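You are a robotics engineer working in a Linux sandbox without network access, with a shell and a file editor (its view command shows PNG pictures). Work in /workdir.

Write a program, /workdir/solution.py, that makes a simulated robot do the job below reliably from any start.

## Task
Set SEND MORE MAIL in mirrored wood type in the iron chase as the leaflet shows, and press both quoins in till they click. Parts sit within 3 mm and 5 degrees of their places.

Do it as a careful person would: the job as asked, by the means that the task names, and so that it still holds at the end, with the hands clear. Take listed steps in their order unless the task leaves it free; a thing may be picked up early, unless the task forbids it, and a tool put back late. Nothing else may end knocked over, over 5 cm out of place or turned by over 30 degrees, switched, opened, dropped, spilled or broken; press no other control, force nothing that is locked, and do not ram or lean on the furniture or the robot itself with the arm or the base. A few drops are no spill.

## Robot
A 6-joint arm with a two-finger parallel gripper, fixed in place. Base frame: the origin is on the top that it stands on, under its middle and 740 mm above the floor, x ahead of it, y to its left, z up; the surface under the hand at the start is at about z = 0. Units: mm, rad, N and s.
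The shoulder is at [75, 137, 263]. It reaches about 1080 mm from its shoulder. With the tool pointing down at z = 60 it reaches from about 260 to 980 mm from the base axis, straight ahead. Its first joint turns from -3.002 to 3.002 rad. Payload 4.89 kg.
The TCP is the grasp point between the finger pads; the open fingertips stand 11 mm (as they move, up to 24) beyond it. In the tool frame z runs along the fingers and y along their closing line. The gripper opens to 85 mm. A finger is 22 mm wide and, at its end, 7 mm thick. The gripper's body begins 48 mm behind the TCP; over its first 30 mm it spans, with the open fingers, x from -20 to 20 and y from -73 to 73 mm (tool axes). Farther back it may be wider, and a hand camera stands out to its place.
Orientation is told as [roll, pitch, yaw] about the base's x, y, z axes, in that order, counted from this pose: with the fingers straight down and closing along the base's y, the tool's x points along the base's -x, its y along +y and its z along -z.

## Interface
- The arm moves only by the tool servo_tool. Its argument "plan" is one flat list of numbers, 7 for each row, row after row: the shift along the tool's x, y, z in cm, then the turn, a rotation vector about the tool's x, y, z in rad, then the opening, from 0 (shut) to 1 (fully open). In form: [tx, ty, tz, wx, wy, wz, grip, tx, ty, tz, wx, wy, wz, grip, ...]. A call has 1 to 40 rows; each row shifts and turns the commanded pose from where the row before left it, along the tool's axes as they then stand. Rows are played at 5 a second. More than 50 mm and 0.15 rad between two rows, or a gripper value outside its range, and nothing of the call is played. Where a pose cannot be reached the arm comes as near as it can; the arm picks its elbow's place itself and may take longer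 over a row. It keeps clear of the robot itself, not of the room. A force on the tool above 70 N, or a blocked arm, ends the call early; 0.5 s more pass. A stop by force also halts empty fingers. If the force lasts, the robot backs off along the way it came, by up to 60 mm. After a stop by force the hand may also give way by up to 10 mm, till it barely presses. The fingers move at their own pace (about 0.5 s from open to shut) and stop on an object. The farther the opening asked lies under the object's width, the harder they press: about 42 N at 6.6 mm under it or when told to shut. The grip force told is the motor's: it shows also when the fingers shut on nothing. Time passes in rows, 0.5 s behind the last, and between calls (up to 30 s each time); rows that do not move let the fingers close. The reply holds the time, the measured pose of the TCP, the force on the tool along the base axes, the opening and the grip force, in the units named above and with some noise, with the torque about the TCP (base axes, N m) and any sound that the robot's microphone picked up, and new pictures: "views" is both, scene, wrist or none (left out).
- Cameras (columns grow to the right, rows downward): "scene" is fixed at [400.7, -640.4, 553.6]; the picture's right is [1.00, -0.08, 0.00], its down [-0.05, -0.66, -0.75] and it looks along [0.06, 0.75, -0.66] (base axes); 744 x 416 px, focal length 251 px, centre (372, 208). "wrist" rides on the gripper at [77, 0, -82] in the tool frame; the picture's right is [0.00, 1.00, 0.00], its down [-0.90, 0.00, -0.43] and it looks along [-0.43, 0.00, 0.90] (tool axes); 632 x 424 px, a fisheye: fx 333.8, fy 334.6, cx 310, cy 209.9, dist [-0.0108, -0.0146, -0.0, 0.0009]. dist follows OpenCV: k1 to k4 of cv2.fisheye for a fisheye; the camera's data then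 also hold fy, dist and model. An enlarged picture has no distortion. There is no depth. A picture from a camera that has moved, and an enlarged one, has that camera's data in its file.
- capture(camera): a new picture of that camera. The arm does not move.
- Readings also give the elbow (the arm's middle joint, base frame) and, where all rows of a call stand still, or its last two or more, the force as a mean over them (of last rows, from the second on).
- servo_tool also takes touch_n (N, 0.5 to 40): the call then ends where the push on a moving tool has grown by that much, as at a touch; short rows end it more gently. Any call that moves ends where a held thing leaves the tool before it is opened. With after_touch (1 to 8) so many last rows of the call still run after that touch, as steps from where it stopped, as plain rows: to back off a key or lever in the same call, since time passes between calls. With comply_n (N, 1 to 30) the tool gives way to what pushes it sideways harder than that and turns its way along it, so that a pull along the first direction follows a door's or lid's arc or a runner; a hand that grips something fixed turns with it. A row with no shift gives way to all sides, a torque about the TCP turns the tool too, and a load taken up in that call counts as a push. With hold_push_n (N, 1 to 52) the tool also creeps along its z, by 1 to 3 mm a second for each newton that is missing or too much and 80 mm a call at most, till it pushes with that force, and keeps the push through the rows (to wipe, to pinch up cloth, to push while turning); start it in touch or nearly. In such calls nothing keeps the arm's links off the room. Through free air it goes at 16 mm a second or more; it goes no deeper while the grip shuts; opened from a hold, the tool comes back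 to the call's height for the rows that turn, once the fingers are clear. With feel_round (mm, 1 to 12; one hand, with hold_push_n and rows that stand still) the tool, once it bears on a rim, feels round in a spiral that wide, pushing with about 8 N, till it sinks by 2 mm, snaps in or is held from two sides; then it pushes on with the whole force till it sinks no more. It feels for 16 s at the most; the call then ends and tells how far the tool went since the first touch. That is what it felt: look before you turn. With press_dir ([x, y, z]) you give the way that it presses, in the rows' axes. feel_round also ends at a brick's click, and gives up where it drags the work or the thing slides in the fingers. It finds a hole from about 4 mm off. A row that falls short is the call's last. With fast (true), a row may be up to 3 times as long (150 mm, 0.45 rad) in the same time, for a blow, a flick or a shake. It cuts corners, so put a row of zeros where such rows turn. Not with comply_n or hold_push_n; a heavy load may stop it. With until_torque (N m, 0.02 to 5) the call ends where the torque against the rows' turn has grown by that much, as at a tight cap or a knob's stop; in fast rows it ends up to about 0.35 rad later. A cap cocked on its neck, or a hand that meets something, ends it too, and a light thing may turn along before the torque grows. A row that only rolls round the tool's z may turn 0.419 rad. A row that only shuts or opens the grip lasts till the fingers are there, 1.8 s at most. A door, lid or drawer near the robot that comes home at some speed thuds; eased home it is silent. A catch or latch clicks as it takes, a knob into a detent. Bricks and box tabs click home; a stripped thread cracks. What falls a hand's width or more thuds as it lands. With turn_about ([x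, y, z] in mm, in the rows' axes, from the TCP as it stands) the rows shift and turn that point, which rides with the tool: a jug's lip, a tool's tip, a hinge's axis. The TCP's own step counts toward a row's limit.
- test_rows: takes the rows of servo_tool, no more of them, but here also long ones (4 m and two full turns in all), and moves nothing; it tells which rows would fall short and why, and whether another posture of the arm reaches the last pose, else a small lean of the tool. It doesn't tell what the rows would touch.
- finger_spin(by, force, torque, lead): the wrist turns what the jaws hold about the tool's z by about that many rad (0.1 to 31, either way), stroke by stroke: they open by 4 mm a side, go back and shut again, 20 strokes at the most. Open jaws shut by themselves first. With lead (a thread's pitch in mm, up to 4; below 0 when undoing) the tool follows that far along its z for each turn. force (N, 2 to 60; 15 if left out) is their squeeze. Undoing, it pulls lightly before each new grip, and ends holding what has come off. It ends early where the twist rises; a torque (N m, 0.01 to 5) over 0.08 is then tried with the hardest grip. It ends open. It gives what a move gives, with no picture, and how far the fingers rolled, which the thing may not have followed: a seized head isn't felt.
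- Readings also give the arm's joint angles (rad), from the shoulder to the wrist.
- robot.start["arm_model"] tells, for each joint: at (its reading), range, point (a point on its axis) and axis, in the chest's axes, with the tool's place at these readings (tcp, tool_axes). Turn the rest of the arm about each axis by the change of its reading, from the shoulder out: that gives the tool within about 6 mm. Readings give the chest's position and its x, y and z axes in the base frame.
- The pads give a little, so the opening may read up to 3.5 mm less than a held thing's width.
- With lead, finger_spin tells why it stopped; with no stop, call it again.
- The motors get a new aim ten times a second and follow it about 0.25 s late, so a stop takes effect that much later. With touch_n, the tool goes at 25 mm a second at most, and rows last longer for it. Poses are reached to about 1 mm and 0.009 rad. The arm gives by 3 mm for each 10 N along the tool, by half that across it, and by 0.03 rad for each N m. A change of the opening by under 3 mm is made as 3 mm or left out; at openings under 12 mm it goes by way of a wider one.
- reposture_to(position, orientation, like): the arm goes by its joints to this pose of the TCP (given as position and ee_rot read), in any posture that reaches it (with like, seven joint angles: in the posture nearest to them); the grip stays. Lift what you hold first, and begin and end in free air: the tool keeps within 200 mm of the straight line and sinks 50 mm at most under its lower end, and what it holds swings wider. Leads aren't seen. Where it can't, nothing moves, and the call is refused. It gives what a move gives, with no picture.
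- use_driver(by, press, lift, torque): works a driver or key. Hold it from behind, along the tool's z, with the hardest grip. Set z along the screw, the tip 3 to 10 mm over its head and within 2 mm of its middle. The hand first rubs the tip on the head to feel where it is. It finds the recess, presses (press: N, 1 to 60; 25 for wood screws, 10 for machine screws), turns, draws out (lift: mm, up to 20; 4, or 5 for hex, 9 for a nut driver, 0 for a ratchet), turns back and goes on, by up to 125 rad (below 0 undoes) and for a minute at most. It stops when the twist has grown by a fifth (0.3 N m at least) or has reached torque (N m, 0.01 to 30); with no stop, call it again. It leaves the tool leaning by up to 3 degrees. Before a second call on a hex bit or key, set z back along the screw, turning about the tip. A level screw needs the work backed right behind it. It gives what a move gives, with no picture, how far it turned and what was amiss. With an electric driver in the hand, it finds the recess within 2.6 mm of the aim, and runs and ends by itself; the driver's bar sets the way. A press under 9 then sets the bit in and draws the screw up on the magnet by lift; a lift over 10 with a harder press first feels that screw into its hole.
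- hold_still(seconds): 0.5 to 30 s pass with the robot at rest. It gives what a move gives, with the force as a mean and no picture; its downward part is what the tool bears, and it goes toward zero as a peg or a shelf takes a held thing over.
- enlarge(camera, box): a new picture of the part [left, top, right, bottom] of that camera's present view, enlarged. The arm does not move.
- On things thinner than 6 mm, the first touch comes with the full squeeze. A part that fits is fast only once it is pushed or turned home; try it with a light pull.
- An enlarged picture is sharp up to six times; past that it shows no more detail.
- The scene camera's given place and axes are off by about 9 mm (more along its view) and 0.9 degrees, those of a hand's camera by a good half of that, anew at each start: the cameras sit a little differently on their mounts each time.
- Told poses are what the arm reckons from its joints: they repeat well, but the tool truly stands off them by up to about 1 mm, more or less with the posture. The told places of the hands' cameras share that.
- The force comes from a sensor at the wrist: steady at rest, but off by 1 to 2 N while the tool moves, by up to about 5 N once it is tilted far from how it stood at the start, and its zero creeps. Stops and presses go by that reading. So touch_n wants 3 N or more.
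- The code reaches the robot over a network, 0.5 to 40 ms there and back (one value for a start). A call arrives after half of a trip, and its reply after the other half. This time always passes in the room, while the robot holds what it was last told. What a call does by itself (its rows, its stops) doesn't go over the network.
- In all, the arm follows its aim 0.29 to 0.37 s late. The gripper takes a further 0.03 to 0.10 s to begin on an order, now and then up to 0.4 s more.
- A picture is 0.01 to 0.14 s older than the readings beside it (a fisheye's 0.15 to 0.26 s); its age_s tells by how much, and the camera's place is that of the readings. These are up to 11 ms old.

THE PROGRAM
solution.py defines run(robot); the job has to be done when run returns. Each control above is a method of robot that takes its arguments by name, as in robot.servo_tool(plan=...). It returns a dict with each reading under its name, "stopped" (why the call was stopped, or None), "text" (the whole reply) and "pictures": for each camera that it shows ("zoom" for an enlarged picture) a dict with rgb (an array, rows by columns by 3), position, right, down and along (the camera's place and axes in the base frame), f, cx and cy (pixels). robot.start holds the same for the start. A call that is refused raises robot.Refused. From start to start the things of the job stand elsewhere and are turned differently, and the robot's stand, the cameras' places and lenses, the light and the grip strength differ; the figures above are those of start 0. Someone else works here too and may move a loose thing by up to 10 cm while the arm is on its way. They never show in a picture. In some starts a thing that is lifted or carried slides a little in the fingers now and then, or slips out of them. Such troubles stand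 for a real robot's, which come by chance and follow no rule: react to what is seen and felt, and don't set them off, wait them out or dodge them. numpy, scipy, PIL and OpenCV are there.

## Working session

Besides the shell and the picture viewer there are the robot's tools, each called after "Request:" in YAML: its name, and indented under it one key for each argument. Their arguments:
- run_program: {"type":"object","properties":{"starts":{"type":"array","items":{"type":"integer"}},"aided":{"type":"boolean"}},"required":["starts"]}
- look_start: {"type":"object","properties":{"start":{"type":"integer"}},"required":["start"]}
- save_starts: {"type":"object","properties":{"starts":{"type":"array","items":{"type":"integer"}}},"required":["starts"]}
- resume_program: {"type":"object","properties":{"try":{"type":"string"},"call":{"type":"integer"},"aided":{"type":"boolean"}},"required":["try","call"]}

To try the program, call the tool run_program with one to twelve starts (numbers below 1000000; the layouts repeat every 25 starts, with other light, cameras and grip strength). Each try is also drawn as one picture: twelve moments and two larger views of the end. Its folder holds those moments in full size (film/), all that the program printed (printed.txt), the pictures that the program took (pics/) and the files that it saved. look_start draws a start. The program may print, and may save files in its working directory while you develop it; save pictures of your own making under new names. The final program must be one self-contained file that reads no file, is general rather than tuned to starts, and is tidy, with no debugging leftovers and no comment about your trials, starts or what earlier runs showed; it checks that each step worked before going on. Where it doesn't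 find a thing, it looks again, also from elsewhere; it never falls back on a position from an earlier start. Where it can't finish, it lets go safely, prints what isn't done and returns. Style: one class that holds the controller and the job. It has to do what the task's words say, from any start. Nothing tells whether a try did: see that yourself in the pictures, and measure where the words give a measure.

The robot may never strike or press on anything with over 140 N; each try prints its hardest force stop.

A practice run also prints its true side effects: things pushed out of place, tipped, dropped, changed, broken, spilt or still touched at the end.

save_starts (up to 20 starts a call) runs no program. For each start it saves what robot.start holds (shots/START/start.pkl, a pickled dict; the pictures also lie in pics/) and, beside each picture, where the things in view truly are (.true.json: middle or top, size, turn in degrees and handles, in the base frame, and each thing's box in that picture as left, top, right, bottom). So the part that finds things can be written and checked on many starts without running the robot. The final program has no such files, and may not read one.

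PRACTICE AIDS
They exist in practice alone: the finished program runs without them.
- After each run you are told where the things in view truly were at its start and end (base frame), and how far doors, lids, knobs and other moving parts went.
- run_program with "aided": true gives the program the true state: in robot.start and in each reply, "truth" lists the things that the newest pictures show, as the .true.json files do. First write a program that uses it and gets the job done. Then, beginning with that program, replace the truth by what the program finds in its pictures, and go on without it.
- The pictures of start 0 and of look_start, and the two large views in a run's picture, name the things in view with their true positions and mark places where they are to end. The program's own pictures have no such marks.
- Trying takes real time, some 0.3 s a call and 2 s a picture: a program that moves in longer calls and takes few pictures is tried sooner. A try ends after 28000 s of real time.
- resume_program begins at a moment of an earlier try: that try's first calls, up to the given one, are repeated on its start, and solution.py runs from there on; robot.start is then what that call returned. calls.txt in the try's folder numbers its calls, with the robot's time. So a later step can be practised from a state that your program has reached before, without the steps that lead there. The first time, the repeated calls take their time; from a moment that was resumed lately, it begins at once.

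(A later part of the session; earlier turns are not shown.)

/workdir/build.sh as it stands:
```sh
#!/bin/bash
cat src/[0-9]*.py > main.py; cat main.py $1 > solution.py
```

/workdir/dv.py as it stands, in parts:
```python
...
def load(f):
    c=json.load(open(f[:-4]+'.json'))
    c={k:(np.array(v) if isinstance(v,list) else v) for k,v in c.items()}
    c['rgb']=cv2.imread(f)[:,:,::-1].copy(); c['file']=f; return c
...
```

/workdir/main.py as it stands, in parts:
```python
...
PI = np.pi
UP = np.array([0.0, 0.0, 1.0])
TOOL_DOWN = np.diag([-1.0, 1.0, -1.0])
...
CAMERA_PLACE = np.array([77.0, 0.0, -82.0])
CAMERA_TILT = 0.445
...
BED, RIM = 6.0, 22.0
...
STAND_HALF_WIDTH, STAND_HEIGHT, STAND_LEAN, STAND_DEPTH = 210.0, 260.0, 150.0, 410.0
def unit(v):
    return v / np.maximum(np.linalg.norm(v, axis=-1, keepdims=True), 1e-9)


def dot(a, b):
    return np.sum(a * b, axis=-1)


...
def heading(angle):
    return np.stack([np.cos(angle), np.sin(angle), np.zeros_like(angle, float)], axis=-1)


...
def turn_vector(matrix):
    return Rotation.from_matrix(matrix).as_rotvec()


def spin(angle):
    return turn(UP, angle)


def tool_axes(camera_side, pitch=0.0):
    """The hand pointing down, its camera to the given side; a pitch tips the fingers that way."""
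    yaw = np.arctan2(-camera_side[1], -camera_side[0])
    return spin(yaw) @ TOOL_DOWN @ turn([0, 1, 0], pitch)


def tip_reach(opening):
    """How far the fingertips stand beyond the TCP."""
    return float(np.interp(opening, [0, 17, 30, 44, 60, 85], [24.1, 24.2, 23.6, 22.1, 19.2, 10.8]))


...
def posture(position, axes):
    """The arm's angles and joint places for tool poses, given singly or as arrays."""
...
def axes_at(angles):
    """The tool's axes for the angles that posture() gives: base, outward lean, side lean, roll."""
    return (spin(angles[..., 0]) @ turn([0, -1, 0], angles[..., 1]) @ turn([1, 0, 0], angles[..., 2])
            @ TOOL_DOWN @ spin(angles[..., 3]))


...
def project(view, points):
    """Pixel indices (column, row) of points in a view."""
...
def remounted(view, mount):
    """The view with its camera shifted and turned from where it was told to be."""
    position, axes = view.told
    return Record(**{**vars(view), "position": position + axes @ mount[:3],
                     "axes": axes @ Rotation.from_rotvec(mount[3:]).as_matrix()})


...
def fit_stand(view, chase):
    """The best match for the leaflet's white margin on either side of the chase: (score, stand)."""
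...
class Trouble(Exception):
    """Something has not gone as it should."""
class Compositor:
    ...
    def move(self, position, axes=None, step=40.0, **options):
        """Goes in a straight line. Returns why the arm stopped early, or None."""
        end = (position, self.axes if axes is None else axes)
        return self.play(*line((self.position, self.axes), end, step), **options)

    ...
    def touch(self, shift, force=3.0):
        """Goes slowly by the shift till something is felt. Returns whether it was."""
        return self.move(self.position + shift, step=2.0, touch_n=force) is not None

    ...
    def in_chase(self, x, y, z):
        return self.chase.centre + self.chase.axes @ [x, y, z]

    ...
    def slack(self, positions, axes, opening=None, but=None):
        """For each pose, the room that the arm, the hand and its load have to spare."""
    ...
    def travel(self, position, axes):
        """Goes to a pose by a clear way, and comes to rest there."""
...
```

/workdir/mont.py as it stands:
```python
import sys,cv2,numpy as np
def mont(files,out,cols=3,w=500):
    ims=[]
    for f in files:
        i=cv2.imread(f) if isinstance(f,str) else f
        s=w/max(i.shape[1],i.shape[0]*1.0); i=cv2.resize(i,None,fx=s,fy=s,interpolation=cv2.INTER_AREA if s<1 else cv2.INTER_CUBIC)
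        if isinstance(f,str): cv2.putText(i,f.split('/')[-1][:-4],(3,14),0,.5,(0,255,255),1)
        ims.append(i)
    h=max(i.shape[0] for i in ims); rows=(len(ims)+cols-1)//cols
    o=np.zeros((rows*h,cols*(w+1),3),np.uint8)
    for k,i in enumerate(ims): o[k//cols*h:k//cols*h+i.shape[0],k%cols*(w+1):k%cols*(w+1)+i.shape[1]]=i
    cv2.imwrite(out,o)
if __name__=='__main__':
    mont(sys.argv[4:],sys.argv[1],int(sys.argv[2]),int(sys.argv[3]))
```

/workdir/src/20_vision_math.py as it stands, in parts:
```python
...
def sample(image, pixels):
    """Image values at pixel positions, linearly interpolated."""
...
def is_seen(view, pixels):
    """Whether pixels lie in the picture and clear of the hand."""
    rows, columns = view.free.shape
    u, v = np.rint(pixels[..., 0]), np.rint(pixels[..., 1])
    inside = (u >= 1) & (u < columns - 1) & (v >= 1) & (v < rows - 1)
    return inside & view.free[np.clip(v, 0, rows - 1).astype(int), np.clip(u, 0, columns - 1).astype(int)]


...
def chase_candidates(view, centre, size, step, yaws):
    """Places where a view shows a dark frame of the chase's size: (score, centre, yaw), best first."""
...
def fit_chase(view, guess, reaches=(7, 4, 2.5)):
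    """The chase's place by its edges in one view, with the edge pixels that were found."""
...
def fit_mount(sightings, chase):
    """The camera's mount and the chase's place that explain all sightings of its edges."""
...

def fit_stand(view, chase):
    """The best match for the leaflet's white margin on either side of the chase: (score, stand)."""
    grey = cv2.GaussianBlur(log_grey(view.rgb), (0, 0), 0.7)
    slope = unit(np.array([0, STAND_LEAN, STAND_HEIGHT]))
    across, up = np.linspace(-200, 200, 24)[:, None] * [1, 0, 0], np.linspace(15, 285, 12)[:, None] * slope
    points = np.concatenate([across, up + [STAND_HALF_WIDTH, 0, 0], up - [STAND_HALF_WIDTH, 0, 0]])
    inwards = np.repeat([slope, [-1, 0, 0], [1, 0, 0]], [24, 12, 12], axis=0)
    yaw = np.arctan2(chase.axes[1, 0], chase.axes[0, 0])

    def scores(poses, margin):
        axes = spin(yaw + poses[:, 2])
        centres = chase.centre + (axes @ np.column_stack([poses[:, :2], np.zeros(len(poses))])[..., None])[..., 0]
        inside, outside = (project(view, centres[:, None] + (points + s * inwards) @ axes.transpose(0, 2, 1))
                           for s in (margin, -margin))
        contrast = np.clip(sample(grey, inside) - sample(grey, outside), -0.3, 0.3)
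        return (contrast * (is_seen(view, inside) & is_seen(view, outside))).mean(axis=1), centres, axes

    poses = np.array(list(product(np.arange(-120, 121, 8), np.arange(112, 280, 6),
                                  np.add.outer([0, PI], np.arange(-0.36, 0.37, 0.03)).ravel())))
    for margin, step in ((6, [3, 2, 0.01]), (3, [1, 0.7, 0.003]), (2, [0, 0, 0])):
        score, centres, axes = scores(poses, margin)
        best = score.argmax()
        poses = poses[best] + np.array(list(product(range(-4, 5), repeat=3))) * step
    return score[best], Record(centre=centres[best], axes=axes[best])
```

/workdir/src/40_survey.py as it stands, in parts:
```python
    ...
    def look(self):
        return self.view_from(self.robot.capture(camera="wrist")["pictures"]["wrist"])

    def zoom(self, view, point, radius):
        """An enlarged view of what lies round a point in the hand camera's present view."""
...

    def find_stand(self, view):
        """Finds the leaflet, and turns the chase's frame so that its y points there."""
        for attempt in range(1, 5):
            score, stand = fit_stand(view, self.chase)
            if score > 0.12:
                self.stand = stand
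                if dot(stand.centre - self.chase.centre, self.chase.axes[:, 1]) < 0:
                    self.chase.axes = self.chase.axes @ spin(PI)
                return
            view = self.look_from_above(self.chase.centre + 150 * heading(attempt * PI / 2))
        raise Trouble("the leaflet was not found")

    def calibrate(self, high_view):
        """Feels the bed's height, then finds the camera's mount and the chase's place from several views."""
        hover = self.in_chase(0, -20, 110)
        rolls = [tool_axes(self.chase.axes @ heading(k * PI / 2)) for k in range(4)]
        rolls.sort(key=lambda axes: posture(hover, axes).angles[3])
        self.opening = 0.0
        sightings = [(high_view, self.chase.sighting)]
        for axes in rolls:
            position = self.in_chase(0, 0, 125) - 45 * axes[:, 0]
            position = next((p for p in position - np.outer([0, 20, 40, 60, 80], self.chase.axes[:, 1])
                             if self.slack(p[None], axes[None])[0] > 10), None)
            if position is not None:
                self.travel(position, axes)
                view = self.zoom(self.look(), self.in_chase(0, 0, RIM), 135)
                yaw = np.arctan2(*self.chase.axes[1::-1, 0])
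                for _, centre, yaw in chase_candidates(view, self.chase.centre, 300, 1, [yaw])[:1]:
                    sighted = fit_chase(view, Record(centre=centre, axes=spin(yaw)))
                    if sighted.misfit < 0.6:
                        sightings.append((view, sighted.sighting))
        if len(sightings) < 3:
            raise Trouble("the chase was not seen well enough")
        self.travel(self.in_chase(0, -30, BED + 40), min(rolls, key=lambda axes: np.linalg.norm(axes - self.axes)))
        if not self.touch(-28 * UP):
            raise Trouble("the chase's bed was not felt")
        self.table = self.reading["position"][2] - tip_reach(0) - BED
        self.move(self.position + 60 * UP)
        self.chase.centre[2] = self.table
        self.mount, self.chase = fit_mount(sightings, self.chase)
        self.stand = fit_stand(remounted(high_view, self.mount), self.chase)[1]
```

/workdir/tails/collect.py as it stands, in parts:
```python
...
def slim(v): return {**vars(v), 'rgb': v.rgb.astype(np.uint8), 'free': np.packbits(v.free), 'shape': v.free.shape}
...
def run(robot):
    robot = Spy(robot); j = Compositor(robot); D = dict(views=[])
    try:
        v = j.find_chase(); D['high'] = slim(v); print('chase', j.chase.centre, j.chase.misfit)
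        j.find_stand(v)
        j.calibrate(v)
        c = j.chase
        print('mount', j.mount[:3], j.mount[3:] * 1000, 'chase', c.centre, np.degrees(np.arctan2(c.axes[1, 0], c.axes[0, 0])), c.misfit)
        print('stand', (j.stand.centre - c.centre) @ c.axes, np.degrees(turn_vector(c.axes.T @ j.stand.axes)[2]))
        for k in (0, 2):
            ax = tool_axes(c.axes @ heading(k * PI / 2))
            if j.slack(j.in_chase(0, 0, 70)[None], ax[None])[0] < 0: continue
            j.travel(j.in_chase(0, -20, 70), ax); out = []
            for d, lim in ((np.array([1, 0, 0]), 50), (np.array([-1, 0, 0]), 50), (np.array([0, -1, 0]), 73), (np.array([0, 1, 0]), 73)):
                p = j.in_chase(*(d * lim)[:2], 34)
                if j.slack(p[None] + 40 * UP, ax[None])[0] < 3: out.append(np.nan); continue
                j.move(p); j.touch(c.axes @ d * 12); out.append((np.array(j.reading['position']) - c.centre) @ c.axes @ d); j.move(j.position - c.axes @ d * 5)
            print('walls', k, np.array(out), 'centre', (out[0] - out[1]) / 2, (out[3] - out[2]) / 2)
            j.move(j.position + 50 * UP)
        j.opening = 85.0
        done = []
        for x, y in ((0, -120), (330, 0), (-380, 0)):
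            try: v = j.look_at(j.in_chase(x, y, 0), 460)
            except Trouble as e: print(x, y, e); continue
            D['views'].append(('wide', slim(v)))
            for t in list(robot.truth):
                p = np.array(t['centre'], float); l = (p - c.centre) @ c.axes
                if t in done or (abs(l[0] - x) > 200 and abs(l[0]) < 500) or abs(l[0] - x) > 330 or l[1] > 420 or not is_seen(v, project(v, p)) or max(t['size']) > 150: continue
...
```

Request:
run_program:
  starts: [4,7,10]
  aided: true

```text
start 4: the program ran to its end; ended at 95 s after 71 calls; force stops 0; side effects: none; picture: runs/013_start4/film.png
truly, at the start (base frame, mm): side furniture strip middle [394.0, -118.0, 8.0], turned -86.0 degrees; letter s block middle [438.0, -805.0, 12.0], turned 7.0 degrees; letter e block middle [458.0, -643.0, 12.0], turned -160.0 degrees; letter n block middle [516.0, -906.0, 12.0], turned -69.0 degrees; letter d block middle [110.0, -810.0, 12.0], turned 59.0 degrees; thin reglet strip middle [644.0, -250.0, 4.0], turned 76.0 degrees; letter m block middle [306.0, -612.0, 12.0], turned 145.0 degrees; letter o block middle [278.0, -720.0, 12.0], turned -56.0 degrees; letter r block middle [449.0, -889.0, 12.0], turned 170.0 degrees; letter e block middle [355.0, -925.0, 12.0], turned -174.0 degrees; thin reglet strip middle [363.0, -350.0, 4.0], turned -21.0 degrees; letter m block middle [392.0, -679.0, 12.0], turned -168.0 degrees; letter a block middle [353.0, -747.0, 12.0], turned -80.0 degrees; letter i block middle [514.0, -744.0, 12.0], turned 80.0 degrees; letter l block middle [539.0, -512.0, 12.0], turned 52.0 degrees; blank spacer middle [419.0, -258.0, 8.0], turned -115.0 degrees
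truly, at the end (base frame, mm): side furniture strip middle [394.0, -118.0, 8.0], turned -86.0 degrees; letter s block middle [438.0, -805.0, 12.0], turned 7.0 degrees; letter e block middle [458.0, -643.0, 12.0], turned -160.0 degrees; letter n block middle [516.0, -906.0, 12.0], turned -69.0 degrees; letter d block middle [110.0, -810.0, 12.0], turned 59.0 degrees; thin reglet strip middle [644.0, -250.0, 4.0], turned 76.0 degrees; letter m block middle [306.0, -612.0, 12.0], turned 145.0 degrees; letter o block middle [278.0, -720.0, 12.0], turned -56.0 degrees; letter r block middle [449.0, -889.0, 12.0], turned 170.0 degrees; letter e block middle [355.0, -925.0, 12.0], turned -174.0 degrees; thin reglet strip middle [363.0, -350.0, 4.0], turned -21.0 degrees; letter m block middle [392.0, -679.0, 12.0], turned -168.0 degrees; letter a block middle [353.0, -747.0, 12.0], turned -80.0 degrees; letter i block middle [514.0, -744.0, 12.0], turned 80.0 degrees; letter l block middle [539.0, -512.0, 12.0], turned 52.0 degrees; blank spacer middle [419.0, -258.0, 8.0], turned -115.0 degrees
chase [ 336.28 -468.11    0.  ] 0.4364502227096405
mount [2.56 3.03 8.18] [-1.12  1.87 16.01] chase [ 344.9  -470.59   -0.2 ] 88.86404280815336 0.31459701535090334
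stand [-107.38  128.89    0.  ] 3.2085636527326353
walls 0 [55.6  54.63 77.22 76.9 ] centre 0.48561397426966124 -0.15887002773138903
walls 2 [55.5  54.62 77.02 77.1 ] centre 0.44058002447408384 0.03811693161591734
17 ['blank spacer', 'foot furniture strip', 'side furniture strip', 'thin reglet strip'] 94.5

start 7: the program ran to its end; ended at 96 s after 72 calls; force stops 0; side effects: none; picture: runs/013_start7/film.png
truly, at the start (base frame, mm): side furniture strip middle [511.0, 324.0, 8.0], turned -37.0 degrees; letter s block middle [797.0, -327.0, 12.0], turned 38.0 degrees; letter e block middle [694.0, -394.0, 12.0], turned 31.0 degrees; letter n block middle [906.0, 40.0, 12.0], turned 128.0 degrees; letter d block middle [741.0, -183.0, 12.0], turned 7.0 degrees; thin reglet strip middle [295.0, 155.0, 4.0], turned 36.0 degrees; letter m block middle [823.0, 119.0, 12.0], turned 47.0 degrees; letter o block middle [937.0, -38.0, 12.0], turned -81.0 degrees; letter r block middle [875.0, -163.0, 12.0], turned 44.0 degrees; letter e block middle [956.0, -208.0, 12.0], turned 38.0 degrees; thin reglet strip middle [775.0, 232.0, 4.0], turned -117.0 degrees; letter m block middle [1040.0, -176.0, 12.0], turned -31.0 degrees; letter a block middle [834.0, -279.0, 12.0], turned -141.0 degrees; letter i block middle [1006.0, -286.0, 12.0], turned -98.0 degrees; letter l block middle [776.0, -109.0, 12.0], turned 95.0 degrees; blank spacer middle [553.0, 88.0, 8.0], turned -53.0 degrees
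truly, at the end (base frame, mm): side furniture strip middle [511.0, 324.0, 8.0], turned -37.0 degrees; letter s block middle [797.0, -327.0, 12.0], turned 38.0 degrees; letter e block middle [694.0, -394.0, 12.0], turned 31.0 degrees; letter n block middle [906.0, 40.0, 12.0], turned 128.0 degrees; letter d block middle [741.0, -183.0, 12.0], turned 7.0 degrees; thin reglet strip middle [295.0, 155.0, 4.0], turned 36.0 degrees; letter m block middle [823.0, 119.0, 12.0], turned 47.0 degrees; letter o block middle [937.0, -38.0, 12.0], turned -81.0 degrees; letter r block middle [875.0, -163.0, 12.0], turned 44.0 degrees; letter e block middle [956.0, -208.0, 12.0], turned 38.0 degrees; thin reglet strip middle [775.0, 232.0, 4.0], turned -117.0 degrees; letter m block middle [1040.0, -176.0, 12.0], turned -31.0 degrees; letter a block middle [834.0, -279.0, 12.0], turned -141.0 degrees; letter i block middle [1006.0, -286.0, 12.0], turned -98.0 degrees; letter l block middle [776.0, -109.0, 12.0], turned 95.0 degrees; blank spacer middle [553.0, 88.0, 8.0], turned -53.0 degrees
chase [644.17 -19.1    0.  ] 0.7738359452191917
mount [ 3.74  4.06 -1.45] [-0.59 -3.84 -5.21] chase [647.36 -18.06   0.2 ] 134.55389184957264 0.38073025537432414
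stand [ 45.83 139.03   0.  ] -0.3437746770784818
walls 0 [55.31 55.07 76.93 77.15] centre 0.12094215378654027 0.1069866957294181
walls 2 [55.24 55.14 76.79 77.36] centre 0.0524358259525215 0.2862355155461387
16 ['blank spacer', 'side furniture strip', 'thin reglet strip'] 96.0

start 10: the program crashed; ended at 19 s after 11 calls; force stops 0; side effects: none; picture: runs/013_start10/film.png
truly, at the start (base frame, mm): side furniture strip middle [953.0, -19.0, 8.0], turned -37.0 degrees; letter s block middle [202.0, -112.0, 12.0], turned 47.0 degrees; letter e block middle [439.0, -112.0, 12.0], turned -81.0 degrees; letter n block middle [624.0, -174.0, 12.0], turned -135.0 degrees; letter d block middle [700.0, 137.0, 12.0], turned 42.0 degrees; thin reglet strip middle [831.0, -176.0, 4.0], turned -46.0 degrees; letter m block middle [468.0, -220.0, 12.0], turned 121.0 degrees; letter o block middle [558.0, -382.0, 12.0], turned 109.0 degrees; letter r block middle [360.0, -183.0, 12.0], turned 37.0 degrees; letter e block middle [517.0, -317.0, 12.0], turned 54.0 degrees; thin reglet strip middle [835.0, 300.0, 4.0], turned -65.0 degrees; letter m block middle [375.0, -387.0, 12.0], turned 99.0 degrees; letter a block middle [809.0, -307.0, 12.0], turned -64.0 degrees; letter i block middle [570.0, -217.0, 12.0], turned -114.0 degrees; letter l block middle [465.0, -448.0, 12.0], turned 69.0 degrees; blank spacer middle [794.0, 84.0, 8.0], turned -144.0 degrees
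truly, at the end (base frame, mm): side furniture strip middle [953.0, -19.0, 8.0], turned -37.0 degrees; letter s block middle [202.0, -112.0, 12.0], turned 47.0 degrees; letter e block middle [439.0, -112.0, 12.0], turned -81.0 degrees; letter n block middle [624.0, -174.0, 12.0], turned -135.0 degrees; letter d block middle [700.0, 137.0, 12.0], turned 42.0 degrees; thin reglet strip middle [831.0, -176.0, 4.0], turned -46.0 degrees; letter m block middle [468.0, -220.0, 12.0], turned 121.0 degrees; letter o block middle [558.0, -382.0, 12.0], turned 109.0 degrees; letter r block middle [360.0, -183.0, 12.0], turned 37.0 degrees; letter e block middle [517.0, -317.0, 12.0], turned 54.0 degrees; thin reglet strip middle [835.0, 300.0, 4.0], turned -65.0 degrees; letter m block middle [375.0, -387.0, 12.0], turned 99.0 degrees; letter a block middle [809.0, -307.0, 12.0], turned -64.0 degrees; letter i block middle [570.0, -217.0, 12.0], turned -114.0 degrees; letter l block middle [465.0, -448.0, 12.0], turned 69.0 degrees; blank spacer middle [794.0, 84.0, 8.0], turned -144.0 degrees
chase [654.74 -50.78   0.  ] 0.4687741720355861
16 ['blank spacer', 'side furniture strip', 'thin reglet strip'] 19.2
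Traceback (most recent call last):
  File "solution.py", line 671, in run
    j.find_stand(v)
    ~~~~~~~~~~~~^^^
  File "solution.py", line 620, in find_stand
    raise Trouble("the leaflet was not found")
<run_path>.Trouble: the leaflet was not found
```

```bash
cd /workdir; cat > dd.py <<'E'
import pickle,numpy as np,cv2,glob,time
from main import *
from mont import mont
np.set_printoptions(suppress=True,precision=2,linewidth=200)
def fat(d):
    v=Record(**d); v.rgb=d['rgb'].astype(np.float32); v.free=np.unpackbits(d['free'])[:d['shape'][0]*d['shape'][1]].reshape(d['shape'])>0; return v
def bgr(v): 
    i=np.ascontiguousarray(v.rgb[...,::-1]).astype(np.uint8); i[~v.free]=(i[~v.free]*[1,.5,.5]+[0,0,40]).astype(np.uint8); return i
def poly(i,v,P,col=(0,0,255)):
    P=np.concatenate([np.linspace(a,b,12) for a,b in zip(P,np.roll(P,-1,0))]); cv2.polylines(i,[(project(v,P)*16).astype(np.int32)],True,col,1,cv2.LINE_AA,4)
def drawstand(i,v,s):
    w=STAND_HALF_WIDTH; poly(i,v,s.centre+np.array([[-w,0,0],[w,0,0],[w,STAND_LEAN,STAND_HEIGHT],[-w,STAND_LEAN,STAND_HEIGHT]])@s.axes.T)
E
python3 - <<'E'
from dd import *
ims=[]
for f in ['012_start0','013_start4','013_start7','013_start10']:
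    D=pickle.load(open(f'runs/{f}/data.pkl','rb')); v=remounted(fat(D['high']),D['mount']); i=bgr(v)
    sc,s=fit_stand(v,D['chase']); print(f,sc); drawstand(i,v,s); ims.append(i)
ims+=sorted(glob.glob('runs/013_start10/pics/*.png'))[:1]+sorted(glob.glob('runs/013_start10/pics/*.png'))[3:4]
mont(ims,'v/a.png',2,700)
E
```

```text
012_start0 0.19995894
013_start4 0.099188745
013_start7 0.09754471
013_start10 0.11982041
```

View /workdir/v/a.png

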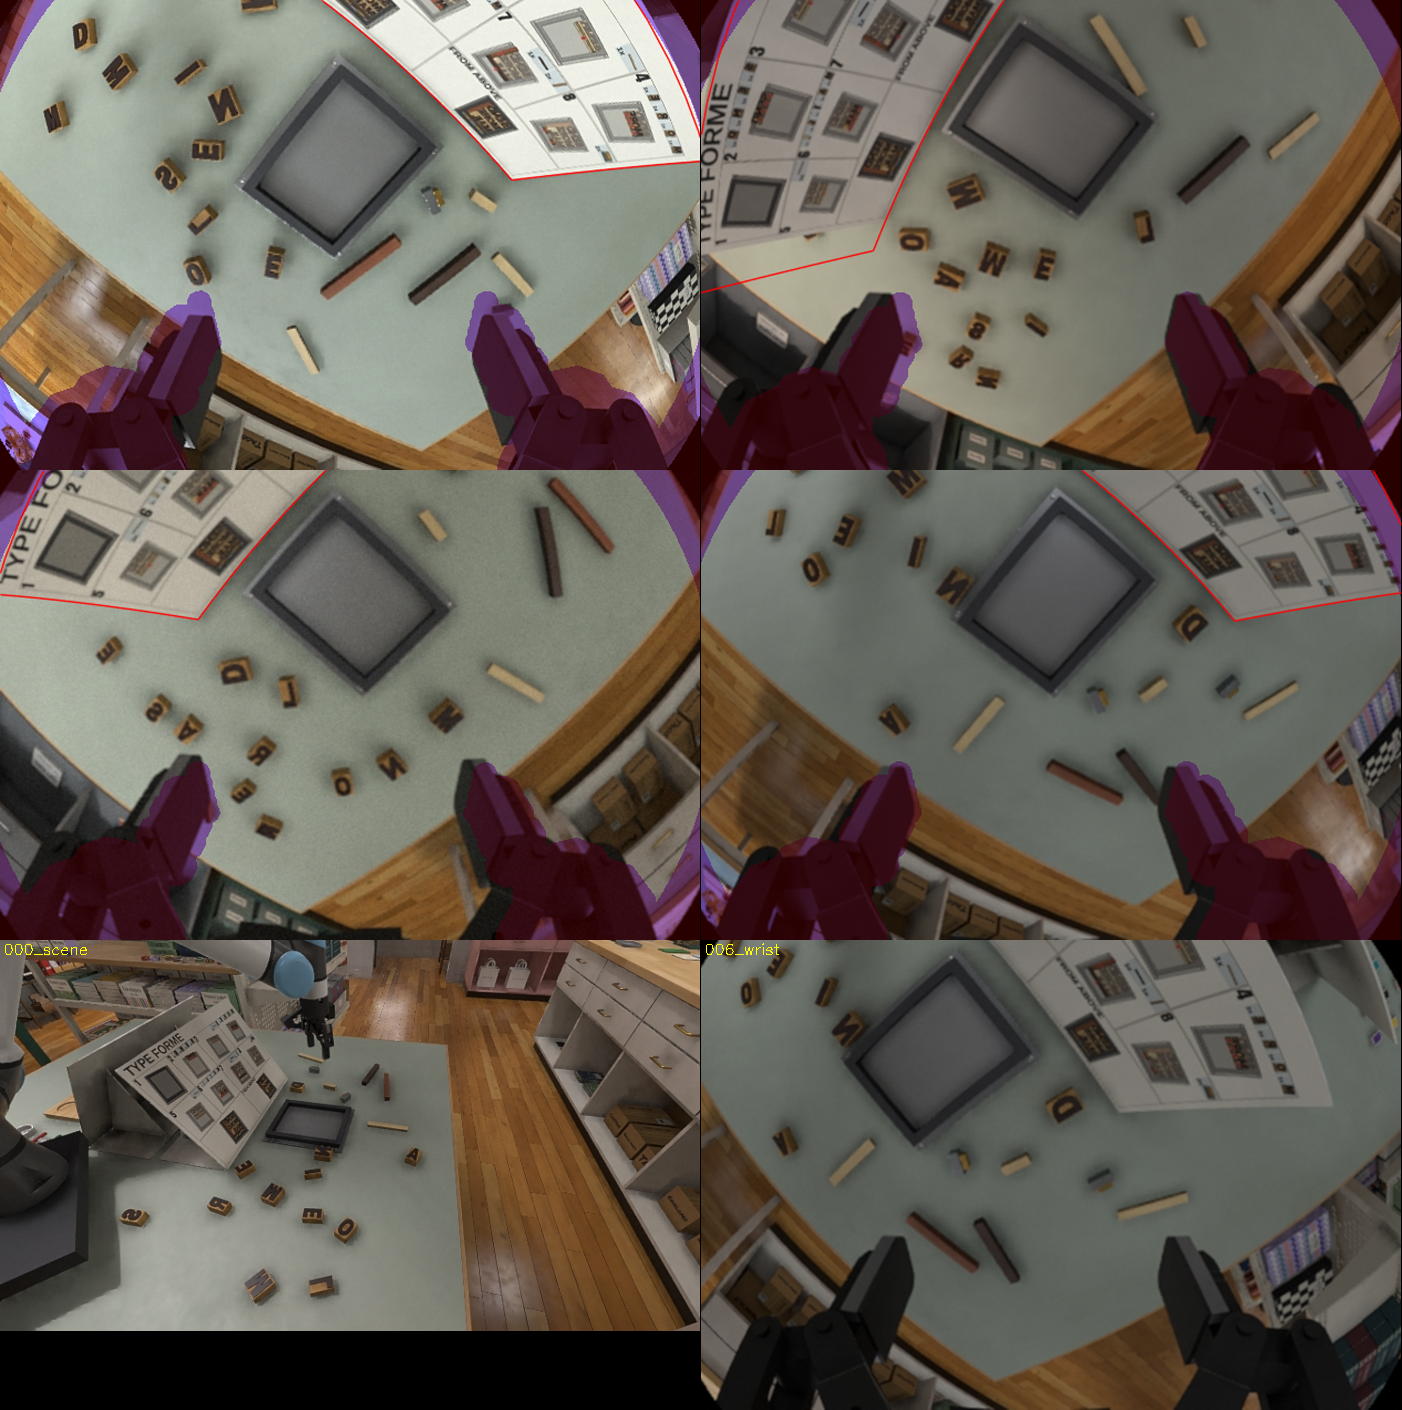

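```bash
cd /workdir; python3 - <<'E'
s=open('src/20_vision_math.py').read()
a=s.index('def fit_stand')
s=s[:a]+'''def fit_stand(views, chase):
    """The best match for the leaflet's white margin on either side of the chase: (score, stand)."""
    tints = [cv2.GaussianBlur(np.log(view.rgb + 8), (0, 0), 0.8) for view in views]
    slope = unit(np.array([0, STAND_LEAN, STAND_HEIGHT]))
    across, up = np.linspace(-200, 200, 24)[:, None] * [1, 0, 0], np.linspace(15, 285, 12)[:, None] * slope
    points = np.concatenate([across, up + [STAND_HALF_WIDTH, 0, 0], up - [STAND_HALF_WIDTH, 0, 0]])
    inwards = np.repeat([slope, [-1, 0, 0], [1, 0, 0]], [24, 12, 12], axis=0)
    yaw = np.arctan2(chase.axes[1, 0], chase.axes[0, 0])
    poses = np.array(list(product(np.arange(-120, 121, 8), np.arange(112, 250, 6),
                                  np.add.outer([0, PI], np.arange(-0.3, 0.31, 0.03)).ravel())))
    for margin, step in ((6, [3, 2, 0.01]), (3, [1, 0.7, 0.003]), (2.5, [0, 0, 0])):
        axes = spin(yaw + poses[:, 2])
        centres = chase.centre + (axes @ np.column_stack([poses[:, :2], np.zeros(len(poses))])[..., None])[..., 0]
        score = 0
        for view, tint in zip(views, tints):
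            inside, outside = (project(view, centres[:, None] + (points + s * inwards) @ axes.transpose(0, 2, 1))
                               for s in (margin, -margin))
            paler = sample(tint @ np.float32([0.5, -1, 0.5]), inside) - sample(tint @ np.float32([0.5, -1, 0.5]), outside)
            lighter = sample(tint[..., 1], inside) - sample(tint[..., 1], outside)
            contrast = np.clip(paler / 0.05, -1, 1) + 0.5 * np.clip(np.abs(lighter) / 0.2, 0, 1)
            score = score + (contrast * (is_seen(view, inside) & is_seen(view, outside))).mean(axis=1) / len(views)
        best = score.argmax()
        poses = poses[best] + np.array(list(product(range(-4, 5), repeat=3))) * step
    return score[best], Record(centre=centres[best], axes=axes[best])


'''
open('src/20_vision_math.py','w').write(s)
s=open('src/40_survey.py').read()
a=s.index('    def find_stand'); b=s.index('    def calibrate')
s=s[:a]+'''    def find_stand(self, view):
        """Finds the leaflet, and turns the chase's frame so that its y points there. Returns the views used."""
        views = [view]
        for attempt in range(4):
            _, stand = fit_stand(views, self.chase)
            behind = stand.axes[:, 1] * (-1) ** (attempt // 2)
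            position = self.chase.centre + (240 - 60 * (attempt % 2)) * behind + 520 * UP
            position[:2] *= np.clip(np.linalg.norm(position[:2]), 380, 700) / np.linalg.norm(position[:2])
            choices = np.array([tool_axes(spin(angle) @ -behind) for angle in (0, 0.5, -0.5, 1, -1)])
            self.travel(position, choices[self.slack(np.tile(position, (5, 1)), choices).clip(max=20).argmax()])
            views.append(self.look())
            score, stand = fit_stand(views[-2:], self.chase)
            if score > 0.35:
                self.stand = stand
                if dot(stand.centre - self.chase.centre, self.chase.axes[:, 1]) < 0:
                    self.chase.axes = self.chase.axes @ spin(PI)
                return views[-2:]
        raise Trouble("the leaflet was not found")

    def calibrate(self):
        """Finds the camera's mount and the chase's place from several views, and the bed's height by touch."""
        stances = [(1, 0.0, 0.0), (2, 0.0, 0.0), (3, 0.0, 0.0), (0, 0.0, 0.0), (1.5, -0.3, 0.5), (1.5, 0.3, -0.5),
                   (1.5, 0.5, 0.3)]
        base = posture(self.chase.centre, TOOL_DOWN).angles[0]
        rolls = np.linspace(-2.4, 2.4, 7)
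        leans = [(0, 0), (0.55, 0.0), (0, -0.55), (0, 0), (0, 0.55), (-0.5, 0), (0, 0)]
        self.opening = 0.0
        sightings = []
        for roll, lean in zip(rolls, leans):
            axes = axes_at(np.r_[base, lean, roll])
            sight = axes @ [-np.sin(CAMERA_TILT - 0.25), 0, np.cos(CAMERA_TILT - 0.25)]
            places = (self.chase.centre - np.outer([230, 270, 320, 380], sight) - axes @ CAMERA_PLACE)
            places = places[self.slack(places, np.tile(axes, (len(places), 1, 1))) > 25]
            if len(places):
                self.travel(places[0], axes)
                view = self.zoom(self.look(), self.in_chase(0, 0, RIM), 125)
                yaw = np.arctan2(*self.chase.axes[1::-1, 0])
                for _, centre, yaw in chase_candidates(view, self.chase.centre, 300, 1, [yaw])[:1]:
                    sighted = fit_chase(view, Record(centre=centre, axes=spin(yaw)))
                    if sighted.misfit < 0.6:
                        sightings.append((view, sighted.sighting))
        if len(sightings) < 3:
            raise Trouble("the chase was not seen well enough")
        self.travel(self.in_chase(0, -30, BED + 40), axes_at(np.r_[base, 0, 0, posture(self.position, self.axes).angles[3]]))
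        if not self.touch(-28 * UP):
            raise Trouble("the chase's bed was not felt")
        self.table = self.reading["position"][2] - tip_reach(0) - BED
        self.move(self.position + 60 * UP)
        self.chase.centre[2] = self.table
        self.mount, self.chase = fit_mount(sightings, self.chase)
        self.sightings = sightings

'''
open('src/40_survey.py','w').write(s)
s=open('tails/collect.py').read()
s=s.replace('''        j.find_stand(v)
        j.calibrate(v)
''','''        vs = j.find_stand(v); D['standviews'] = [slim(x) for x in vs]
        j.calibrate(); D['sight'] = [(slim(a), b) for a, b in j.sightings]
        sc, j.stand = fit_stand([remounted(x, j.mount) for x in vs], j.chase); print('stand score', sc, len(j.sightings))
''')
a=s.index('        for k in (0, 2):'); b=s.index('        j.opening = 85.0')
s=s[:a]+'''        ax = min((tool_axes(c.axes @ heading(k * PI / 2)) for k in (0, 2)), key=lambda a: abs(posture(c.centre, a).angles[3]))
        j.travel(j.in_chase(0, -20, 70), ax); out = []
        for y in (-70, 50):
            for d in (1, -1):
                j.move(j.in_chase(d * 50, y, 34)); j.touch(c.axes[:, 0] * d * 12); out.append(((np.array(j.reading['position']) - c.centre) @ c.axes)[0]); j.move(j.position - c.axes[:, 0] * d * 5)
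        print('walls', np.array(out), 'yaw error mrad', (out[0] + out[1] - out[2] - out[3]) / 2 / 120 * 1000)
        j.move(j.position + 50 * UP)
'''+s[b:]
open('tails/collect.py','w').write(s)
E
./build.sh tails/collect.py; python3 - <<'E'
from dd import *
for f in ['012_start0','013_start4','013_start7','013_start10']:
    D=pickle.load(open(f'runs/{f}/data.pkl','rb')); v=remounted(fat(D['high']),D['mount']); t=time.time()
    sc,s=fit_stand([v],D['chase']); c=D['chase'];print(f,sc,(s.centre-c.centre)@c.axes,np.degrees(turn_vector(c.axes.T@s.axes)[2]),time.time()-t)
E
```

```text
012_start0 0.7895968 [ -6.14 150.84   0.  ] -1.0886198107485787 0.4998195171356201
013_start4 0.57582337 [-49.04 131.59   0.  ] 3.0366763141933517 0.444516658782959
013_start7 0.45469883 [ 45.56 139.22   0.  ] -0.22918311805235847 0.3576469421386719
013_start10 0.5429462 [  5.  150.7   0. ] -2.7809992738843554e-14 0.3659369945526123
```

Request:
run_program:
  starts: [0,1,2,3,9,10]
  aided: true

```text
start 0: the program ran to its end; ended at 90 s after 65 calls; force stops 0; side effects: none; picture: runs/014_start0/film.png
truly, at the start (base frame, mm): side furniture strip middle [917.0, -63.0, 8.0], turned 36.0 degrees; letter s block middle [747.0, -319.0, 12.0], turned -57.0 degrees; letter e block middle [719.0, -251.0, 12.0], turned -12.0 degrees; letter n block middle [663.0, -217.0, 12.0], turned 105.0 degrees; letter d block middle [506.0, -429.0, 12.0], turned -88.0 degrees; thin reglet strip middle [961.0, 187.0, 4.0], turned -137.0 degrees; letter m block middle [616.0, -515.0, 12.0], turned 96.0 degrees; letter o block middle [903.0, -315.0, 12.0], turned 99.0 degrees; letter r block middle [533.0, -157.0, 12.0], turned -2.0 degrees; letter e block middle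 [896.0, -187.0, 12.0], turned -109.0 degrees; thin reglet strip middle [1081.0, -171.0, 4.0], turned 13.0 degrees; letter m block middle [583.0, -370.0, 12.0], turned 27.0 degrees; letter a block middle [381.0, -135.0, 12.0], turned 86.0 degrees; letter i block middle [611.0, -259.0, 12.0], turned 25.0 degrees; letter l block middle [819.0, -283.0, 12.0], turned 33.0 degrees; blank spacer middle [826.0, 119.0, 8.0], turned 146.0 degrees
truly, at the end (base frame, mm): side furniture strip middle [917.0, -63.0, 8.0], turned 36.0 degrees; letter s block middle [747.0, -319.0, 12.0], turned -57.0 degrees; letter e block middle [719.0, -251.0, 12.0], turned -12.0 degrees; letter n block middle [663.0, -217.0, 12.0], turned 105.0 degrees; letter d block middle [506.0, -429.0, 12.0], turned -88.0 degrees; thin reglet strip middle [961.0, 187.0, 4.0], turned -137.0 degrees; letter m block middle [616.0, -515.0, 12.0], turned 96.0 degrees; letter o block middle [903.0, -315.0, 12.0], turned 99.0 degrees; letter r block middle [533.0, -157.0, 12.0], turned -2.0 degrees; letter e block middle [896.0, -187.0, 12.0], turned -109.0 degrees; thin reglet strip middle [1081.0, -171.0, 4.0], turned 13.0 degrees; letter m block middle [583.0, -370.0, 12.0], turned 27.0 degrees; letter a block middle [381.0, -135.0, 12.0], turned 86.0 degrees; letter i block middle [611.0, -259.0, 12.0], turned 25.0 degrees; letter l block middle [819.0, -283.0, 12.0], turned 33.0 degrees; blank spacer middle [826.0, 119.0, 8.0], turned 146.0 degrees
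chase [765.3  -82.45   0.  ] 0.7436560961912635
stand score 0.74062836 7
mount [-3.64 -3.49  4.14] [7.27 9.85 2.2 ] chase [760.73 -81.88  -0.3 ] 45.11706569634892 0.6305395836031289
stand [ -5.44 150.81   0.  ] -0.9740282517224187
walls [ 54.55 -55.62  54.94 -55.44] yaw error mrad -2.34074976797638
16 ['blank spacer', 'side furniture strip', 'thin reglet strip'] 89.5

start 1: the program ran to its end; ended at 91 s after 65 calls; force stops 0; side effects: none; picture: runs/014_start1/film.png
truly, at the start (base frame, mm): side furniture strip middle [882.0, 377.0, 8.0], turned 21.0 degrees; letter s block middle [402.0, -379.0, 12.0], turned -103.0 degrees; letter e block middle [420.0, -295.0, 12.0], turned 138.0 degrees; letter n block middle [631.0, -316.0, 12.0], turned -145.0 degrees; letter d block middle [868.0, -95.0, 12.0], turned -112.0 degrees; thin reglet strip middle [838.0, 206.0, 4.0], turned -107.0 degrees; letter m block middle [321.0, -65.0, 12.0], turned -50.0 degrees; letter o block middle [588.0, -261.0, 12.0], turned -23.0 degrees; letter r block middle [533.0, -138.0, 12.0], turned -46.0 degrees; letter e block middle [411.0, -122.0, 12.0], turned 73.0 degrees; thin reglet strip middle [1019.0, -51.0, 4.0], turned -73.0 degrees; letter m block middle [478.0, -317.0, 12.0], turned -33.0 degrees; letter a block middle [667.0, -225.0, 12.0], turned -45.0 degrees; letter i block middle [787.0, -135.0, 12.0], turned 59.0 degrees; letter l block middle [600.0, -146.0, 12.0], turned 172.0 degrees; blank spacer middle [788.0, 110.0, 8.0], turned -12.0 degrees
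truly, at the end (base frame, mm): side furniture strip middle [882.0, 377.0, 8.0], turned 21.0 degrees; letter s block middle [402.0, -379.0, 12.0], turned -103.0 degrees; letter e block middle [420.0, -295.0, 12.0], turned 138.0 degrees; letter n block middle [631.0, -316.0, 12.0], turned -145.0 degrees; letter d block middle [868.0, -95.0, 12.0], turned -112.0 degrees; thin reglet strip middle [838.0, 206.0, 4.0], turned -107.0 degrees; letter m block middle [321.0, -65.0, 12.0], turned -50.0 degrees; letter o block middle [588.0, -261.0, 12.0], turned -23.0 degrees; letter r block middle [533.0, -138.0, 12.0], turned -46.0 degrees; letter e block middle [411.0, -122.0, 12.0], turned 73.0 degrees; thin reglet strip middle [1019.0, -51.0, 4.0], turned -73.0 degrees; letter m block middle [478.0, -317.0, 12.0], turned -33.0 degrees; letter a block middle [667.0, -225.0, 12.0], turned -45.0 degrees; letter i block middle [787.0, -135.0, 12.0], turned 59.0 degrees; letter l block middle [600.0, -146.0, 12.0], turned 172.0 degrees; blank spacer middle [788.0, 110.0, 8.0], turned -12.0 degrees
chase [691.12  -9.71   0.  ] 0.6598674390675849
stand score 0.6817061 6
mount [-0.28 -0.34 -3.23] [-0.27 -2.02  2.17] chase [690.16 -11.53   0.6 ] 44.85817330208 0.49370614976531874
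stand [  2.6  132.71   0.  ] 0.1718873385392251
walls [ 55.52 -54.51  55.29 -54.94] yaw error mrad 2.761862812474547
16 ['blank spacer', 'side furniture strip', 'thin reglet strip'] 90.8

start 2: the program ran to its end; ended at 88 s after 65 calls; force stops 0; side effects: none; picture: runs/014_start2/film.png
truly, at the start (base frame, mm): side furniture strip middle [1000.0, 212.0, 8.0], turned -144.0 degrees; letter s block middle [644.0, -404.0, 12.0], turned -175.0 degrees; letter e block middle [912.0, -259.0, 12.0], turned -135.0 degrees; letter n block middle [440.0, -180.0, 12.0], turned 27.0 degrees; letter d block middle [455.0, -370.0, 12.0], turned 84.0 degrees; thin reglet strip middle [1007.0, 32.0, 4.0], turned 49.0 degrees; letter m block middle [599.0, -313.0, 12.0], turned 140.0 degrees; letter o block middle [839.0, -380.0, 12.0], turned 67.0 degrees; letter r block middle [660.0, -480.0, 12.0], turned 96.0 degrees; letter e block middle [501.0, -225.0, 12.0], turned 137.0 degrees; thin reglet strip middle [949.0, -158.0, 4.0], turned 127.0 degrees; letter m block middle [692.0, -235.0, 12.0], turned -115.0 degrees; letter a block middle [622.0, -183.0, 12.0], turned 132.0 degrees; letter i block middle [874.0, -188.0, 12.0], turned 165.0 degrees; letter l block middle [529.0, -275.0, 12.0], turned -163.0 degrees; blank spacer middle [940.0, -63.0, 8.0], turned -159.0 degrees
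truly, at the end (base frame, mm): side furniture strip middle [1000.0, 212.0, 8.0], turned -144.0 degrees; letter s block middle [644.0, -404.0, 12.0], turned -175.0 degrees; letter e block middle [912.0, -259.0, 12.0], turned -135.0 degrees; letter n block middle [440.0, -180.0, 12.0], turned 27.0 degrees; letter d block middle [455.0, -370.0, 12.0], turned 84.0 degrees; thin reglet strip middle [1007.0, 32.0, 4.0], turned 49.0 degrees; letter m block middle [599.0, -313.0, 12.0], turned 140.0 degrees; letter o block middle [839.0, -380.0, 12.0], turned 67.0 degrees; letter r block middle [660.0, -480.0, 12.0], turned 96.0 degrees; letter e block middle [501.0, -225.0, 12.0], turned 137.0 degrees; thin reglet strip middle [949.0, -158.0, 4.0], turned 127.0 degrees; letter m block middle [692.0, -235.0, 12.0], turned -115.0 degrees; letter a block middle [622.0, -183.0, 12.0], turned 132.0 degrees; letter i block middle [874.0, -188.0, 12.0], turned 165.0 degrees; letter l block middle [529.0, -275.0, 12.0], turned -163.0 degrees; blank spacer middle [940.0, -63.0, 8.0], turned -159.0 degrees
chase [750.94 -80.64   0.  ] 0.9567552198069559
stand score 0.83149433 3
mount [-1.48  7.29  2.8 ] [-3.68  3.61  2.03] chase [760.54 -82.13   0.3 ] 44.79674394703689 0.9500204553670802
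stand [  1.  130.7   0. ] -2.2368851290990535e-14
walls [ 55.18 -55.13  54.9  -55.2 ] yaw error mrad 1.4964775207680543
16 ['blank spacer', 'side furniture strip', 'thin reglet strip'] 87.5

start 3: the program ran to its end; ended at 91 s after 65 calls; force stops 0; side effects: none; picture: runs/014_start3/film.png
truly, at the start (base frame, mm): side furniture strip middle [879.0, 20.0, 8.0], turned -43.0 degrees; letter s block middle [300.0, -261.0, 12.0], turned -9.0 degrees; letter e block middle [457.0, -469.0, 12.0], turned 103.0 degrees; letter n block middle [482.0, -152.0, 12.0], turned 73.0 degrees; letter d block middle [681.0, -491.0, 12.0], turned -111.0 degrees; thin reglet strip middle [965.0, -43.0, 4.0], turned -29.0 degrees; letter m block middle [637.0, -418.0, 12.0], turned 156.0 degrees; letter o block middle [466.0, -316.0, 12.0], turned 3.0 degrees; letter r block middle [789.0, -319.0, 12.0], turned -151.0 degrees; letter e block middle [567.0, -205.0, 12.0], turned 171.0 degrees; thin reglet strip middle [1078.0, 66.0, 4.0], turned -15.0 degrees; letter m block middle [412.0, -268.0, 12.0], turned -138.0 degrees; letter a block middle [578.0, -320.0, 12.0], turned -132.0 degrees; letter i block middle [638.0, -230.0, 12.0], turned -168.0 degrees; letter l block middle [559.0, -133.0, 12.0], turned 151.0 degrees; blank spacer middle [800.0, 291.0, 8.0], turned 53.0 degrees
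truly, at the end (base frame, mm): side furniture strip middle [879.0, 20.0, 8.0], turned -43.0 degrees; letter s block middle [300.0, -261.0, 12.0], turned -9.0 degrees; letter e block middle [457.0, -469.0, 12.0], turned 103.0 degrees; letter n block middle [482.0, -152.0, 12.0], turned 73.0 degrees; letter d block middle [681.0, -491.0, 12.0], turned -111.0 degrees; thin reglet strip middle [965.0, -43.0, 4.0], turned -29.0 degrees; letter m block middle [637.0, -418.0, 12.0], turned 156.0 degrees; letter o block middle [466.0, -316.0, 12.0], turned 3.0 degrees; letter r block middle [789.0, -319.0, 12.0], turned -151.0 degrees; letter e block middle [567.0, -205.0, 12.0], turned 171.0 degrees; thin reglet strip middle [1078.0, 66.0, 4.0], turned -15.0 degrees; letter m block middle [412.0, -268.0, 12.0], turned -138.0 degrees; letter a block middle [578.0, -320.0, 12.0], turned -132.0 degrees; letter i block middle [638.0, -230.0, 12.0], turned -168.0 degrees; letter l block middle [559.0, -133.0, 12.0], turned 151.0 degrees; foot furniture strip middle [921.0, 349.0, 8.0], turned 8.0 degrees
chase [690.13 -82.79   0.  ] 0.6047134716682689
stand score 0.8579861 7
mount [-1.79  0.42 -1.4 ] [1.87 6.64 2.83] chase [689.58 -81.02  -0.3 ] 44.8357292527545 0.5856680753207655
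stand [-19.53 146.9    0.  ] -0.572957795130838
walls [ 54.9  -55.13  54.48 -55.54] yaw error mrad 3.447772471946416
16 ['blank spacer', 'side furniture strip', 'thin reglet strip'] 91.3

start 9: the program ran to its end; ended at 91 s after 65 calls; force stops 0; side effects: none; picture: runs/014_start9/film.png
truly, at the start (base frame, mm): side furniture strip middle [536.0, -560.0, 8.0], turned -4.0 degrees; letter s block middle [242.0, -642.0, 12.0], turned -72.0 degrees; letter e block middle [390.0, -702.0, 12.0], turned 98.0 degrees; letter n block middle [248.0, -787.0, 12.0], turned -98.0 degrees; letter d block middle [305.0, -565.0, 12.0], turned -169.0 degrees; thin reglet strip middle [708.0, -370.0, 4.0], turned 74.0 degrees; letter m block middle [421.0, -770.0, 12.0], turned 109.0 degrees; letter o block middle [212.0, -538.0, 12.0], turned 107.0 degrees; letter r block middle [315.0, -680.0, 12.0], turned 101.0 degrees; letter e block middle [15.0, -420.0, 12.0], turned -141.0 degrees; thin reglet strip middle [777.0, -543.0, 4.0], turned 93.0 degrees; letter m block middle [125.0, -314.0, 12.0], turned -113.0 degrees; letter a block middle [88.0, -596.0, 12.0], turned 169.0 degrees; letter i block middle [100.0, -402.0, 12.0], turned -133.0 degrees; letter l block middle [170.0, -620.0, 12.0], turned 105.0 degrees; blank spacer middle [764.0, -663.0, 8.0], turned -9.0 degrees
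truly, at the end (base frame, mm): side furniture strip middle [536.0, -560.0, 8.0], turned -4.0 degrees; letter s block middle [242.0, -642.0, 12.0], turned -72.0 degrees; letter e block middle [390.0, -702.0, 12.0], turned 98.0 degrees; letter n block middle [248.0, -787.0, 12.0], turned -98.0 degrees; letter d block middle [305.0, -565.0, 12.0], turned -169.0 degrees; thin reglet strip middle [708.0, -370.0, 4.0], turned 74.0 degrees; letter m block middle [421.0, -770.0, 12.0], turned 109.0 degrees; letter o block middle [212.0, -538.0, 12.0], turned 107.0 degrees; letter r block middle [315.0, -680.0, 12.0], turned 101.0 degrees; letter e block middle [15.0, -420.0, 12.0], turned -141.0 degrees; thin reglet strip middle [777.0, -543.0, 4.0], turned 93.0 degrees; letter m block middle [125.0, -314.0, 12.0], turned -113.0 degrees; letter a block middle [88.0, -596.0, 12.0], turned 169.0 degrees; letter i block middle [100.0, -402.0, 12.0], turned -133.0 degrees; letter l block middle [170.0, -620.0, 12.0], turned 105.0 degrees; blank spacer middle [764.0, -663.0, 8.0], turned -9.0 degrees
chase [ 432.7  -541.21    0.  ] 0.5975664792954584
stand score 0.74121726 6
mount [-0.51 -1.68 -2.57] [ -8.58  -1.07 -13.16] chase [ 430.55 -543.82   -0.7 ] 0.5336384843339631 0.8247919899421309
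stand [-35.27 141.93   0.  ] 1.3178029288008757
walls [ 54.3  -56.01  55.02 -54.99] yaw error mrad -7.218728921576023
16 ['blank spacer', 'side furniture strip', 'thin reglet strip'] 91.1

start 10: the program ran to its end; ended at 82 s after 53 calls; force stops 0; side effects: none; picture: runs/014_start10/film.png
truly, at the start (base frame, mm): side furniture strip middle [953.0, -19.0, 8.0], turned -37.0 degrees; letter s block middle [202.0, -112.0, 12.0], turned 47.0 degrees; letter e block middle [439.0, -112.0, 12.0], turned -81.0 degrees; letter n block middle [624.0, -174.0, 12.0], turned -135.0 degrees; letter d block middle [700.0, 137.0, 12.0], turned 42.0 degrees; thin reglet strip middle [831.0, -176.0, 4.0], turned -46.0 degrees; letter m block middle [468.0, -220.0, 12.0], turned 121.0 degrees; letter o block middle [558.0, -382.0, 12.0], turned 109.0 degrees; letter r block middle [360.0, -183.0, 12.0], turned 37.0 degrees; letter e block middle [517.0, -317.0, 12.0], turned 54.0 degrees; thin reglet strip middle [835.0, 300.0, 4.0], turned -65.0 degrees; letter m block middle [375.0, -387.0, 12.0], turned 99.0 degrees; letter a block middle [809.0, -307.0, 12.0], turned -64.0 degrees; letter i block middle [570.0, -217.0, 12.0], turned -114.0 degrees; letter l block middle [465.0, -448.0, 12.0], turned 69.0 degrees; blank spacer middle [794.0, 84.0, 8.0], turned -144.0 degrees
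truly, at the end (base frame, mm): side furniture strip middle [953.0, -19.0, 8.0], turned -37.0 degrees; letter s block middle [202.0, -112.0, 12.0], turned 47.0 degrees; letter e block middle [439.0, -112.0, 12.0], turned -81.0 degrees; letter n block middle [624.0, -174.0, 12.0], turned -135.0 degrees; letter d block middle [700.0, 137.0, 12.0], turned 42.0 degrees; thin reglet strip middle [831.0, -176.0, 4.0], turned -46.0 degrees; letter m block middle [468.0, -220.0, 12.0], turned 121.0 degrees; letter o block middle [558.0, -382.0, 12.0], turned 109.0 degrees; letter r block middle [360.0, -183.0, 12.0], turned 37.0 degrees; letter e block middle [517.0, -317.0, 12.0], turned 54.0 degrees; thin reglet strip middle [835.0, 300.0, 4.0], turned -65.0 degrees; letter m block middle [375.0, -387.0, 12.0], turned 99.0 degrees; letter a block middle [809.0, -307.0, 12.0], turned -64.0 degrees; letter i block middle [570.0, -217.0, 12.0], turned -114.0 degrees; letter l block middle [465.0, -448.0, 12.0], turned 69.0 degrees; blank spacer middle [794.0, 84.0, 8.0], turned -144.0 degrees
chase [654.74 -50.72   0.  ] 0.4383685945693814
stand score 0.5191524 6
mount [ 2.4   0.68 -1.54] [0.1  4.24 5.66] chase [654.94 -45.56  -0.1 ] 44.88543447160261 0.4907574308339075
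stand [  7.4  150.03   0.  ] 0.22918311805231345
walls [ 54.61 -55.84  54.37 -55.87] yaw error mrad 1.1126507254272628
-380 0 there is no place to look from
16 ['blank spacer', 'side furniture strip', 'thin reglet strip'] 81.6
```

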